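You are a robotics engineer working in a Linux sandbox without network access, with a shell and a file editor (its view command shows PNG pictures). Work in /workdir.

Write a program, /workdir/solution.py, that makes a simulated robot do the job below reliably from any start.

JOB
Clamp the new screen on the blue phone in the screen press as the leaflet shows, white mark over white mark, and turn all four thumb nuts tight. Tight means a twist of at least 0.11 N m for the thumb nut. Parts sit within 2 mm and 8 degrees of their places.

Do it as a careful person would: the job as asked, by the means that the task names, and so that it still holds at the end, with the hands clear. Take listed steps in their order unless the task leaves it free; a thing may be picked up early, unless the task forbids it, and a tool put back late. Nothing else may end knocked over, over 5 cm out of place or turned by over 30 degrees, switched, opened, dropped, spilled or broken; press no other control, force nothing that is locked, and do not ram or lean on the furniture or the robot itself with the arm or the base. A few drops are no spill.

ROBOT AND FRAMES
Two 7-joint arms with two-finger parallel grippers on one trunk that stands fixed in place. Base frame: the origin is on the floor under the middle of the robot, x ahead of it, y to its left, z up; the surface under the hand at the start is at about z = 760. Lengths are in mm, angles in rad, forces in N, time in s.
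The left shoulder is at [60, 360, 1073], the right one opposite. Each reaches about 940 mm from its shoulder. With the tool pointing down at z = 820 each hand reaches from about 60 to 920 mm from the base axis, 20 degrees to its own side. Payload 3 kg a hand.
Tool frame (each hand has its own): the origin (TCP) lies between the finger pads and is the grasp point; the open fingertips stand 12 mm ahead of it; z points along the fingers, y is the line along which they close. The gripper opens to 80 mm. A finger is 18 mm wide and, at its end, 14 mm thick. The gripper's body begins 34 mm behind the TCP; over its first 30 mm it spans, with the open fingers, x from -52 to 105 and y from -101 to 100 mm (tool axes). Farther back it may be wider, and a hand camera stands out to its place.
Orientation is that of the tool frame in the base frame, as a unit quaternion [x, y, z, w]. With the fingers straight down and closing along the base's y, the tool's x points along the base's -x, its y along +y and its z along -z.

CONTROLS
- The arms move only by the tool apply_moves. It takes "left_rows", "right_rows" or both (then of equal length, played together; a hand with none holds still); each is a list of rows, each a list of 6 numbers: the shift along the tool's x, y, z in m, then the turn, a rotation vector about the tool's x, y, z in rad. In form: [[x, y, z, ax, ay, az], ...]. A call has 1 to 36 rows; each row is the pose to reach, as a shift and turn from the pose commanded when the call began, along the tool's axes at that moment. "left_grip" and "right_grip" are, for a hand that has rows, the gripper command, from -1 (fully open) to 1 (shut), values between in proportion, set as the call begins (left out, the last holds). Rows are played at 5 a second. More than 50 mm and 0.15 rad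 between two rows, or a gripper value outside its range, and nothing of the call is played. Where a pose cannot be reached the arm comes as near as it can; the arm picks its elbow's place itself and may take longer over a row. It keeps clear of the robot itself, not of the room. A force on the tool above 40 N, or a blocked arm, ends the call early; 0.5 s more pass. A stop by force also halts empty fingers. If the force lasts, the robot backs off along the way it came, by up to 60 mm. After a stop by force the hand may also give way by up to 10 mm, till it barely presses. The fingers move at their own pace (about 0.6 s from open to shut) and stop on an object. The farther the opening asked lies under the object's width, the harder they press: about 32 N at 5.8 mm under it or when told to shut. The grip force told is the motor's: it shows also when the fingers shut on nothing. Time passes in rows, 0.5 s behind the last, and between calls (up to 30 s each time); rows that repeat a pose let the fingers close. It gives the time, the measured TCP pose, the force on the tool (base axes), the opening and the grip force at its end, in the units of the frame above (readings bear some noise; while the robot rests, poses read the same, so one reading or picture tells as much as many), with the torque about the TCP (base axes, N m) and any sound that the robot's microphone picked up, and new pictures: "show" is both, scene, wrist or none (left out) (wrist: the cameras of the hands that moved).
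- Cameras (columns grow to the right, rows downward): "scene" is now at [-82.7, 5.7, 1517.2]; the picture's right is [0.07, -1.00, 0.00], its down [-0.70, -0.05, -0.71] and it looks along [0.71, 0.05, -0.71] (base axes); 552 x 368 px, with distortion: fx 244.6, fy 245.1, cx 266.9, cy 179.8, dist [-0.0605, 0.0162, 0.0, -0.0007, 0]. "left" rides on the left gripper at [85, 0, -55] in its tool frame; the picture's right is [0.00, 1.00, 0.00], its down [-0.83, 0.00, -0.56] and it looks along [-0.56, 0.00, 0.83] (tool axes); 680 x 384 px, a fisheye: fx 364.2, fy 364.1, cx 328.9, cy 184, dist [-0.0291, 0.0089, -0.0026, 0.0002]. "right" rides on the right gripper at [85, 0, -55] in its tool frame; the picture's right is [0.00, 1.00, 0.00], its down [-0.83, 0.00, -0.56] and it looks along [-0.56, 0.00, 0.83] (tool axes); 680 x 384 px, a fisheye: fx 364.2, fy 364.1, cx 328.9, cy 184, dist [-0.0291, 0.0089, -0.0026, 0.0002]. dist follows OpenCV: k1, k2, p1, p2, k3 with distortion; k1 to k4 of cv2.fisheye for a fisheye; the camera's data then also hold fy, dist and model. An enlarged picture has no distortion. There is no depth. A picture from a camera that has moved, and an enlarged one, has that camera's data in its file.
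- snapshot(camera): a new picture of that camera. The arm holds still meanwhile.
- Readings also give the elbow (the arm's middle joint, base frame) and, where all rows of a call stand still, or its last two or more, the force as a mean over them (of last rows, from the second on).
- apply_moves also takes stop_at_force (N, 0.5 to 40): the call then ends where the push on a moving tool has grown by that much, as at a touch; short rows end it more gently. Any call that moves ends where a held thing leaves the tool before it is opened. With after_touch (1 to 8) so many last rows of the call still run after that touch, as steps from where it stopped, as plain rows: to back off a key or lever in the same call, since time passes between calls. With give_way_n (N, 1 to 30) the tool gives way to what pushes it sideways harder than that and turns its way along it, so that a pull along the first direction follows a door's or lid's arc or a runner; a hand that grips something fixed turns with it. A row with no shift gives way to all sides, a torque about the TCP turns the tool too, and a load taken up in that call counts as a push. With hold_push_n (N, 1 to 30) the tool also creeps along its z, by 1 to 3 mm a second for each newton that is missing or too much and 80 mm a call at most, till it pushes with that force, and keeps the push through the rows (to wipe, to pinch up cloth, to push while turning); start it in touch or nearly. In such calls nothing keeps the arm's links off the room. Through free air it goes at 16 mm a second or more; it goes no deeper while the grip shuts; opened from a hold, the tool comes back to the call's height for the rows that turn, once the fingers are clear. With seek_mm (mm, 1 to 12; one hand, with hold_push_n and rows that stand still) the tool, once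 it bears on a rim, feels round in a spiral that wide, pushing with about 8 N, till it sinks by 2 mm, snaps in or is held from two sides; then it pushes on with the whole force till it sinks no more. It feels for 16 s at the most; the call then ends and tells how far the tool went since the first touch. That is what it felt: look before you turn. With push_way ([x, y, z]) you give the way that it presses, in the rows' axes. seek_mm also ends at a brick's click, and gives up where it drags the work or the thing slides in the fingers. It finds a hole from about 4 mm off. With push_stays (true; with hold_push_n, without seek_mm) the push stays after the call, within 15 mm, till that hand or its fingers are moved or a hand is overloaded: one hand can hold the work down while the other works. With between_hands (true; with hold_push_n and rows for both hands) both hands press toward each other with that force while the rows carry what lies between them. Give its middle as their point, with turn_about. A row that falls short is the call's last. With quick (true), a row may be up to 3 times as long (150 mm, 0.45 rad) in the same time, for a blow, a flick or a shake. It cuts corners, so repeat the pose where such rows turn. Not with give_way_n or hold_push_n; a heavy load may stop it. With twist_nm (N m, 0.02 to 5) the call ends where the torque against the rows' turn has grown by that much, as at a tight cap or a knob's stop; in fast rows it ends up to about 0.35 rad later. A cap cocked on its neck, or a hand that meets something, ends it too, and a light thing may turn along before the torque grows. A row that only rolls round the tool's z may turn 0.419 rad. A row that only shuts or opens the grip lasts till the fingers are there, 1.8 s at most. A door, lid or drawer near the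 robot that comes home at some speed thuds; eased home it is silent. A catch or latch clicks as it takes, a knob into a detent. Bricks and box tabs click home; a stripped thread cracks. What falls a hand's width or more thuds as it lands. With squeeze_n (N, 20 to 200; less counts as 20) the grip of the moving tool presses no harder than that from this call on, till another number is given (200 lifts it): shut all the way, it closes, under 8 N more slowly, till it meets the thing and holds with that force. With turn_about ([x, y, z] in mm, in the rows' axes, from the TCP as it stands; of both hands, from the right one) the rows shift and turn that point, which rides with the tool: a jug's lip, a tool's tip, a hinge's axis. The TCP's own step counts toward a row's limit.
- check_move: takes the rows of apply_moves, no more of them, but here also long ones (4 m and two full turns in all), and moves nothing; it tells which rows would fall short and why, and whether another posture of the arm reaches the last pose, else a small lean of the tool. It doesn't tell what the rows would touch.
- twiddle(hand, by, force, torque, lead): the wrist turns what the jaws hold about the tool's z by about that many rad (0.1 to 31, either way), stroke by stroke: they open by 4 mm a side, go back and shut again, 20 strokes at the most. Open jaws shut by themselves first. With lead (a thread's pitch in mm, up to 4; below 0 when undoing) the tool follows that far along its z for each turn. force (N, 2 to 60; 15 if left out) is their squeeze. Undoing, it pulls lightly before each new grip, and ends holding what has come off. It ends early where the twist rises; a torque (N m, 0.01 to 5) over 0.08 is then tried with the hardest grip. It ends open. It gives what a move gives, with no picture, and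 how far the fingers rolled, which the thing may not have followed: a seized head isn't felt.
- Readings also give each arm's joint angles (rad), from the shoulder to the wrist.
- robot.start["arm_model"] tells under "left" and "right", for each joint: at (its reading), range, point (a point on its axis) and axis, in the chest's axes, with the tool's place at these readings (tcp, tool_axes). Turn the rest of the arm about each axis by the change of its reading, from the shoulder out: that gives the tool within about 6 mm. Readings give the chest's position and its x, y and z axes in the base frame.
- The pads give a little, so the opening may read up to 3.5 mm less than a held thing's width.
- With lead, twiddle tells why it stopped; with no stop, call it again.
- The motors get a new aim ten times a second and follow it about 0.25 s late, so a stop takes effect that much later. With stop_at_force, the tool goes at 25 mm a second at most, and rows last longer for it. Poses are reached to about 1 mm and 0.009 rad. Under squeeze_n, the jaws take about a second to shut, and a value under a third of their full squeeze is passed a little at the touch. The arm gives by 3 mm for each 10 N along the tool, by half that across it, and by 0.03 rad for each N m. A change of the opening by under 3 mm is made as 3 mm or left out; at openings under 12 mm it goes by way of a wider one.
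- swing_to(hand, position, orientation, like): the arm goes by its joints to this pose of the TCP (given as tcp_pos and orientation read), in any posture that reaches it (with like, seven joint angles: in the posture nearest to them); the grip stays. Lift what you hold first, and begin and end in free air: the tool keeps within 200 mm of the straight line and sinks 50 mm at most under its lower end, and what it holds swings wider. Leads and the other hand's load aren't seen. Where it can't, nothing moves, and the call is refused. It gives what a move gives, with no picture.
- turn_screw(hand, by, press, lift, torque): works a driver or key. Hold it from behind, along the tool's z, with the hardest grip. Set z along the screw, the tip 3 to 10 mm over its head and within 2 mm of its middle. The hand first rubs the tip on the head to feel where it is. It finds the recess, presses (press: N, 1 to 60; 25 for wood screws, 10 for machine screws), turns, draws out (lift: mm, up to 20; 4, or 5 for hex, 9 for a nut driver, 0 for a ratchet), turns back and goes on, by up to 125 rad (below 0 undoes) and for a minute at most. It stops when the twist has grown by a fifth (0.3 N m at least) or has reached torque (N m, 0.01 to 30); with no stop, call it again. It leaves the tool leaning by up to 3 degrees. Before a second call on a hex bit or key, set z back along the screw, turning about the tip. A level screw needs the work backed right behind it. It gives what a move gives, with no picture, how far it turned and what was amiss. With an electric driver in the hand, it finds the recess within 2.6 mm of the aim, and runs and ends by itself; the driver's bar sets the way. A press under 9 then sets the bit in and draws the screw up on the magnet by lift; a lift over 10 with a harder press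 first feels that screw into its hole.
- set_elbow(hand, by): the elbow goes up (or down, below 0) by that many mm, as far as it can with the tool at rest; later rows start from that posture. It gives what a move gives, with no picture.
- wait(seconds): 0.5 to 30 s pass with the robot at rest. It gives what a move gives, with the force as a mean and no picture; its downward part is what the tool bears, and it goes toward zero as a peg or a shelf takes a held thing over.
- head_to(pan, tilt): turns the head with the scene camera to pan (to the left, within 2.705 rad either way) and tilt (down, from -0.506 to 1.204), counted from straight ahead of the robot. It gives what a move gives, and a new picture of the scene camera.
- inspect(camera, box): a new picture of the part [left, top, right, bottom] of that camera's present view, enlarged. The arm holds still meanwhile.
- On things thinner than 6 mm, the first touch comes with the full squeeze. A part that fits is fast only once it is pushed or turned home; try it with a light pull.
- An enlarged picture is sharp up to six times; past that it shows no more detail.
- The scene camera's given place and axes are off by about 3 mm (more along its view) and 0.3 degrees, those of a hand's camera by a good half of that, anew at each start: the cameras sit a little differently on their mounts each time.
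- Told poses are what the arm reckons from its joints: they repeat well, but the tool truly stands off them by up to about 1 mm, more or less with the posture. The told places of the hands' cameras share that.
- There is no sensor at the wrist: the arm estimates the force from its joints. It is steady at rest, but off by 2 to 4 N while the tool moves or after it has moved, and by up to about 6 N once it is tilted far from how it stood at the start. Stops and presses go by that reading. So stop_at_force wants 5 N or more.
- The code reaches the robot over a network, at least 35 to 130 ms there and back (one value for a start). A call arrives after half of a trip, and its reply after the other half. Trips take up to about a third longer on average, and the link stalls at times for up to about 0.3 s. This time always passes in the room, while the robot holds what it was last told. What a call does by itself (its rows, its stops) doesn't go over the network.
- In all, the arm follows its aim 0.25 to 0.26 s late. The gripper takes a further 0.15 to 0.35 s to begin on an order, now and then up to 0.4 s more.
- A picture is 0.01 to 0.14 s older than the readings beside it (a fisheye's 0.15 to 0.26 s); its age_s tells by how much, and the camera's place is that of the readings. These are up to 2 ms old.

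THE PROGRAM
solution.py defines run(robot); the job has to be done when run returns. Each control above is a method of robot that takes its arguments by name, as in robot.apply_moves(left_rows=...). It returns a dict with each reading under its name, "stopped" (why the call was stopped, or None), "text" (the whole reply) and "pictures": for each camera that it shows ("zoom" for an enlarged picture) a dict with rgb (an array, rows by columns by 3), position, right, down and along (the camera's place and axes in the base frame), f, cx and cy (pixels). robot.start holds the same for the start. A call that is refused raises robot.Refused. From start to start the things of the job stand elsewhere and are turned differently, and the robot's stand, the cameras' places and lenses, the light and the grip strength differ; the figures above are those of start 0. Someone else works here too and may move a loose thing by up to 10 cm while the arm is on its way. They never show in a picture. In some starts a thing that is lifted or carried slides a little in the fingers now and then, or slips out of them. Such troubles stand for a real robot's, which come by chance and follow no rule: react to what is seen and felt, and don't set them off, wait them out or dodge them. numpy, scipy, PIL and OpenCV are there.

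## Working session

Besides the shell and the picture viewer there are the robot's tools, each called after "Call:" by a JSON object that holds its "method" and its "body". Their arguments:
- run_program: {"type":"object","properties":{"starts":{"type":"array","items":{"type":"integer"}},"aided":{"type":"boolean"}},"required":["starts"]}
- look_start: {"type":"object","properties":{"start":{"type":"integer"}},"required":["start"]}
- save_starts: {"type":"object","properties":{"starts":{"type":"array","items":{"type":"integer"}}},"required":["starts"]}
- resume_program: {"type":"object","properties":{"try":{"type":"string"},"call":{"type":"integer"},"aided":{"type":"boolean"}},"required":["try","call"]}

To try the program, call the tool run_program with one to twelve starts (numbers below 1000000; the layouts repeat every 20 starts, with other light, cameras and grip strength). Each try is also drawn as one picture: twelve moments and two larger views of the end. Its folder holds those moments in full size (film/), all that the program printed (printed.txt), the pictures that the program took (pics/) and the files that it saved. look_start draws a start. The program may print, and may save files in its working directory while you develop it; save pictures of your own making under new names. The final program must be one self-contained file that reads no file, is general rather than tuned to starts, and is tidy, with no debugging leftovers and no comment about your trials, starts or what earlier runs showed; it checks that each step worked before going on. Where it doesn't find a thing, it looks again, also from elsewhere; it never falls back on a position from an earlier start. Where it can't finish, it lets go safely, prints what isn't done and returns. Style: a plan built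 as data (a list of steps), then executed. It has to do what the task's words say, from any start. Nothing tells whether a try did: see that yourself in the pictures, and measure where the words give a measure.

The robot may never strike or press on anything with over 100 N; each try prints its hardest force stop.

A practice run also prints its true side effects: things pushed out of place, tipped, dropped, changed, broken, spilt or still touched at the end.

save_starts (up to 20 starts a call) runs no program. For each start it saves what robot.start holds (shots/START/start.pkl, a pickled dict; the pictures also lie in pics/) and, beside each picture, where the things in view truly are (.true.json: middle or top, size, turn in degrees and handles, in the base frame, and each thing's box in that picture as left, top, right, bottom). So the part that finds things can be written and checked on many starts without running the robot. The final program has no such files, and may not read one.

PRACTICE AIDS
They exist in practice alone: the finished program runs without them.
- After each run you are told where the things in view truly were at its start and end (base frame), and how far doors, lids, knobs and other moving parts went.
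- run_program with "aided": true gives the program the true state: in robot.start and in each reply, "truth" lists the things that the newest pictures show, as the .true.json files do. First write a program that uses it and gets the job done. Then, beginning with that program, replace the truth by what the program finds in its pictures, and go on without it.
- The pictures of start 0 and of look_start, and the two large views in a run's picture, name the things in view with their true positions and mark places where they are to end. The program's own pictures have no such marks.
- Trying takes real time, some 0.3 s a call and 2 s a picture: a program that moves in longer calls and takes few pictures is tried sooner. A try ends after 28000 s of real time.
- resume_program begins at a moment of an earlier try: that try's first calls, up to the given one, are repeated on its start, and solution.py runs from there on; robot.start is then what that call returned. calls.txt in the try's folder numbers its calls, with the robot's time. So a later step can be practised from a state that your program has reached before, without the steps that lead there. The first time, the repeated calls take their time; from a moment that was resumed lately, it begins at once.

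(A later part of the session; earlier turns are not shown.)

```bash
cd /workdir; ls; cat base.py; cat geo.py; cat mont.py; cat lay.py; ls runs; ls runs/011_start0
```

```text
base.py
geo.py
lay.py
mont.py
pics
runs
shots
solution.py
start0
import numpy as np, cv2, json, pickle
from PIL import Image
from scipy.spatial.transform import Rotation as Rot
np.set_printoptions(precision=2,suppress=True,linewidth=200)
DOWN=np.array([[-1.,0,0],[0,1,0],[0,0,-1]])
def RV(v): return Rot.from_rotvec(v).as_matrix()
def Rz(a): return RV([0,0,a])
def wrap(a): return (a+np.pi)%(2*np.pi)-np.pi
def project(p,X):
    X=np.asarray(X,float);d=X-p['position'];c=np.stack([d@p['right'],d@p['down'],d@p['along']],-1)
    m=p.get('model');z=np.maximum(c[...,2],1e-6)
    if m=='fisheye':
        r=np.hypot(c[...,0],c[...,1]);t=np.arctan2(r,c[...,2]);k=p['dist'];t2=t*t
        s=t*(1+t2*(k[0]+t2*(k[1]+t2*(k[2]+t2*k[3]))))/np.maximum(r,1e-9);x=c[...,0]*s;y=c[...,1]*s
    else:
        x=c[...,0]/z;y=c[...,1]/z
    return np.stack([p['f']*x+p['cx'],p.get('fy',p['f'])*y+p['cy']],-1)
def box(c,h): return np.array([[c[0]+a*h[0],c[1]+b*h[1],c[2]+d*h[2]] for a in(-1,1) for b in(-1,1) for d in(-1,1)],float)
class Arm:
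    def __init__(s,robot,side):
        s.r=robot;s.side=side;s.sg=1 if side=='left' else -1;s.read(robot.start);s.rebase()
    def read(s,o):
        s.o=o
        s.p=np.array(o[s.side+'_tcp_pos'],float);s.R=Rot.from_quat(o[s.side+'_orientation']).as_matrix()
        s.w=o[s.side+'_gripper_width'];s.F=np.array(o[s.side+'_wrist_force']);s.q=o[s.side+'_joint angles']
        z=s.R[:,2];ax=np.cross([0,0,-1],z);n=np.linalg.norm(ax);s.tilt=ax*(np.arcsin(min(n,1))/n if n>1e-9 else 1)
        x=RV(-s.tilt)@s.R[:,0];y=np.arctan2(-x[1],-x[0]);g=np.arctan2(s.p[1]-360*s.sg,s.p[0]-60)+s.sg*s.q[6]
        s.yaw=g+wrap(y-g)
    def go(s,p,yaw=None,tilt=(0,0,0),step=40,hold=0,width=None,quiet=False,**kw):
        p=np.array(p,float);yaw=s.cyaw if yaw is None else yaw;tilt=np.array(tilt,float)
        n=max(1,int(np.ceil(max(np.linalg.norm(p-s.cp)/step,(abs(yaw-s.cyaw)+np.linalg.norm(tilt-s.ctilt))/0.14))))
        rows=[];R0=RV(s.ctilt)@Rz(s.cyaw)@DOWN
        for k in range(1,n+1):
            t=k/n;R=RV(s.ctilt+(tilt-s.ctilt)*t)@Rz(s.cyaw+(yaw-s.cyaw)*t)@DOWN
            rows.append(list(R0.T@(p-s.cp)*t/1000)+list(Rot.from_matrix(R0.T@R).as_rotvec()))
        a={s.side+'_rows':rows+rows[-1:]*hold}
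        if width is not None: a[s.side+'_grip']=float(np.clip(1-width/40,-1,1))
        o=s.r.apply_moves(**a,**kw);s.read(o)
        g=1 if (o['stopped'] or np.linalg.norm(s.p-p)>3 or 'hold_push_n' in kw) else 0.15
        s.cp=p+g*(s.p-p);s.cyaw=yaw+g*(s.yaw-yaw);s.ctilt=tilt+g*(s.tilt-tilt)
        if not quiet: print(s.side,'go',p,'err',s.p-p,'ang',(s.yaw-yaw)*1000//1,(s.tilt-tilt)[:2]*1000,'F',s.F,'w',s.w,o[s.side+'_grasp_force'],extra(o))
        return o
    def rebase(s): s.cp=s.p.copy();s.cyaw=s.yaw;s.ctilt=s.tilt.copy()
    def settle(s,p,yaw=None,tilt=(0,0,0),tol=0.3):
        p=np.array(p,float);q=p.copy()
        for k in range(10):
            s.go(q,yaw,tilt,quiet=True,step=10)
            e=s.p-p
            if np.hypot(*e[:2])<tol: break
            q=p+[0,0,0.8*(k%2)];q[:2]-=0.4*e[:2]
        print('settle',k+1,e)
    def grip(s,width,n=4,**kw):
        o=s.r.apply_moves(**{s.side+'_rows':[[0]*6]*n,s.side+'_grip':float(np.clip(1-width/40,-1,1))},**kw);s.read(o)
        print(s.side,'grip',width,'->',s.w,o[s.side+'_grasp_force'],s.p,'F',s.F,o['stopped'] or '',extra(o));return o
    def zoom(s,pts,name,m=6):
        robot=s.r
        c=dict(robot.start['pictures'][s.side]);R0=Rot.from_quat(robot.start[s.side+'_orientation']).as_matrix();p0=np.array(robot.start[s.side+'_tcp_pos'])
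        M=s.R@R0.T
        c['position']=s.p+M@(c['position']-p0)
        for k in('right','down','along'): c[k]=M@c[k]
        q=project(c,pts);lo=np.maximum(q.min(0)-m,0);hi=np.minimum(q.max(0)+m,[680,384])
        o=robot.inspect(camera=s.side,box=[int(lo[0]),int(lo[1]),int(hi[0]),int(hi[1])]);p=o['pictures']['zoom']
        p['tcp']=s.p;p['R']=s.R;p['w']=s.w;p['truth']=o.get('truth')
        save(name,p);return o
STD=('clock','left_','right_','chest','head','left joints','right joints')
def extra(o): return ' | '.join(l for l in o['text'].split('\n') if not l.startswith(STD))
def save(name,pic):
    Image.fromarray(pic['rgb']).save(name+'.png');pickle.dump(pic,open(name+'.pkl','wb'))

def tr(o,names): print([(t['name'],t['centre'],t['yaw'],t['tilt'],t['foot_top_z']) for t in o['truth'] if any(n in t['name'] for n in names)])
import numpy as np, cv2, json, pickle
from PIL import Image
def load(f):
    if f.endswith('.pkl'): return pickle.load(open(f,'rb'))
    p=json.load(open(f[:-4]+'.json'));p={k:(np.array(v) if isinstance(v,list) else v) for k,v in p.items()};p['rgb']=np.array(Image.open(f).convert('RGB'));return p
def project(p,X):
    X=np.asarray(X,float);d=X-p['position'];c=np.stack([d@p['right'],d@p['down'],d@p['along']],-1)
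    m=p.get('model');z=np.maximum(c[...,2],1e-6)
    if m=='fisheye':
        r=np.hypot(c[...,0],c[...,1]);t=np.arctan2(r,c[...,2]);k=p['dist'];t2=t*t
        s=t*(1+t2*(k[0]+t2*(k[1]+t2*(k[2]+t2*k[3]))))/np.maximum(r,1e-9);x=c[...,0]*s;y=c[...,1]*s
    else:
        x=c[...,0]/z;y=c[...,1]/z
        if m=='radial':
            k=p['dist'];r2=x*x+y*y;s=1+r2*(k[0]+r2*(k[1]+r2*k[4]))
            x,y=x*s+2*k[2]*x*y+k[3]*(r2+2*x*x),y*s+k[2]*(r2+2*y*y)+2*k[3]*x*y
    return np.stack([p['f']*x+p['cx'],p.get('fy',p['f'])*y+p['cy']],-1)
def ortho(p,o,u,v,ru,rv,s):
    a=np.arange(ru[0],ru[1],s);b=np.arange(rv[0],rv[1],s)
    X=np.array(o,float)+a[None,:,None]*np.array(u,float)+b[:,None,None]*np.array(v,float)
    q=project(p,X).astype(np.float32)
    return cv2.remap(p['rgb'],q[...,0],q[...,1],cv2.INTER_CUBIC)
def grid(im,ru,rv,s,st=10):
    im=im.copy()
    for a in np.arange(np.ceil(ru[0]/st)*st,ru[1],st):
        x=int(round((a-ru[0])/s));im[::4,min(x,im.shape[1]-1)]=(255,0,255);cv2.putText(im,str(int(a)),(x+1,10),0,0.35,(0,255,255))
    for a in np.arange(np.ceil(rv[0]/st)*st,rv[1],st):
        x=int(round((a-rv[0])/s));im[min(x,im.shape[0]-1),::4]=(255,0,255);cv2.putText(im,str(int(a)),(1,x-1),0,0.35,(0,255,255))
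    return im
import sys
from PIL import Image, ImageDraw
def mont(files,out,cols=2,scale=1.0,rot=False):
    ims=[Image.open(f).convert('RGB') for f in files]
    if rot: ims=[m.rotate(180) for m in ims]
    ims=[m.resize((int(m.width*scale),int(m.height*scale)),Image.LANCZOS) for m in ims]
    w=max(m.width for m in ims);h=max(m.height for m in ims)
    W=Image.new('RGB',(w*cols,h*((len(ims)+cols-1)//cols)))
    for i,m in enumerate(ims):
        W.paste(m,(w*(i%cols),h*(i//cols)));ImageDraw.Draw(W).text((w*(i%cols)+3,h*(i//cols)+3),'/'.join(files[i].split('/')[-3:]),fill=(255,255,0))
    W.save(out)
if __name__=='__main__':
    a=sys.argv[1:];mont(a[4:],a[0],int(a[1]),float(a[2]),a[3]=='1')
import json,pickle,numpy as np
for s in range(20):
    T={}
    for c in ['scene','left','right']:
        for t in json.load(open(f'shots/{s}/pics/000_{c}.true.json'))['things']:
            T[(t['name'],tuple(t['centre']))]=t
    d=pickle.load(open(f'shots/{s}/start.pkl','rb'))
    print('== start',s,d['left_tcp_pos'],d['right_tcp_pos'],d['chest position'],d['head pan, tilt'])
    for k in sorted(T):
        t=T[k];print('  ',t['name'],t['centre'],t['yaw'],t['tilt'],t['foot_top_z'], t['size'] if s==1 or t['name'] not in('thick washer','thumb nut','clamp bar') else '', {a:b for a,b in t.items() if a not in('name','centre','yaw','tilt','foot_top_z','size','box')} or '')
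002_start1
003_start2
004_start2
005_start2
006_start2
007_start2
008_start2
009_start2
010_start2
011_start0
011_start5
011_start6
011_start7
c_left0.pkl
c_left0.png
c_left1.pkl
c_left1.png
c_left2.pkl
c_left2.png
c_right0.pkl
c_right0.png
c_right1.pkl
c_right1.png
c_right2.pkl
c_right2.png
calls.txt
film
film.png
n_left.pkl
n_left.png
n_right.pkl
n_right.png
o_bar5_0.pkl
o_bar5_0.png
o_bar6_0.pkl
o_bar6_0.png
o_nut11_0.pkl
o_nut11_0.png
o_nut11_1.pkl
o_nut11_1.png
o_nut12_0.pkl
o_nut12_0.png
o_nut12_1.pkl
o_nut12_1.png
o_nut14_0.pkl
o_nut14_0.png
o_pad0_0.pkl
o_pad0_0.png
o_pad3_0.pkl
o_pad3_0.png
o_phone1_0.pkl
o_phone1_0.png
o_plate4_0.pkl
o_plate4_0.png
o_screen2_0.pkl
o_screen2_0.png
o_washer10_0.pkl
o_washer10_0.png
o_washer8_0.pkl
o_washer8_0.png
pics
printed.txt
s_all.pkl
s_all.png
s_l.pkl
s_l.png
s_r.pkl
s_r.png
solution.py
truth.pk
w_left.pkl
w_left.png
w_right.pkl
w_right.png
```

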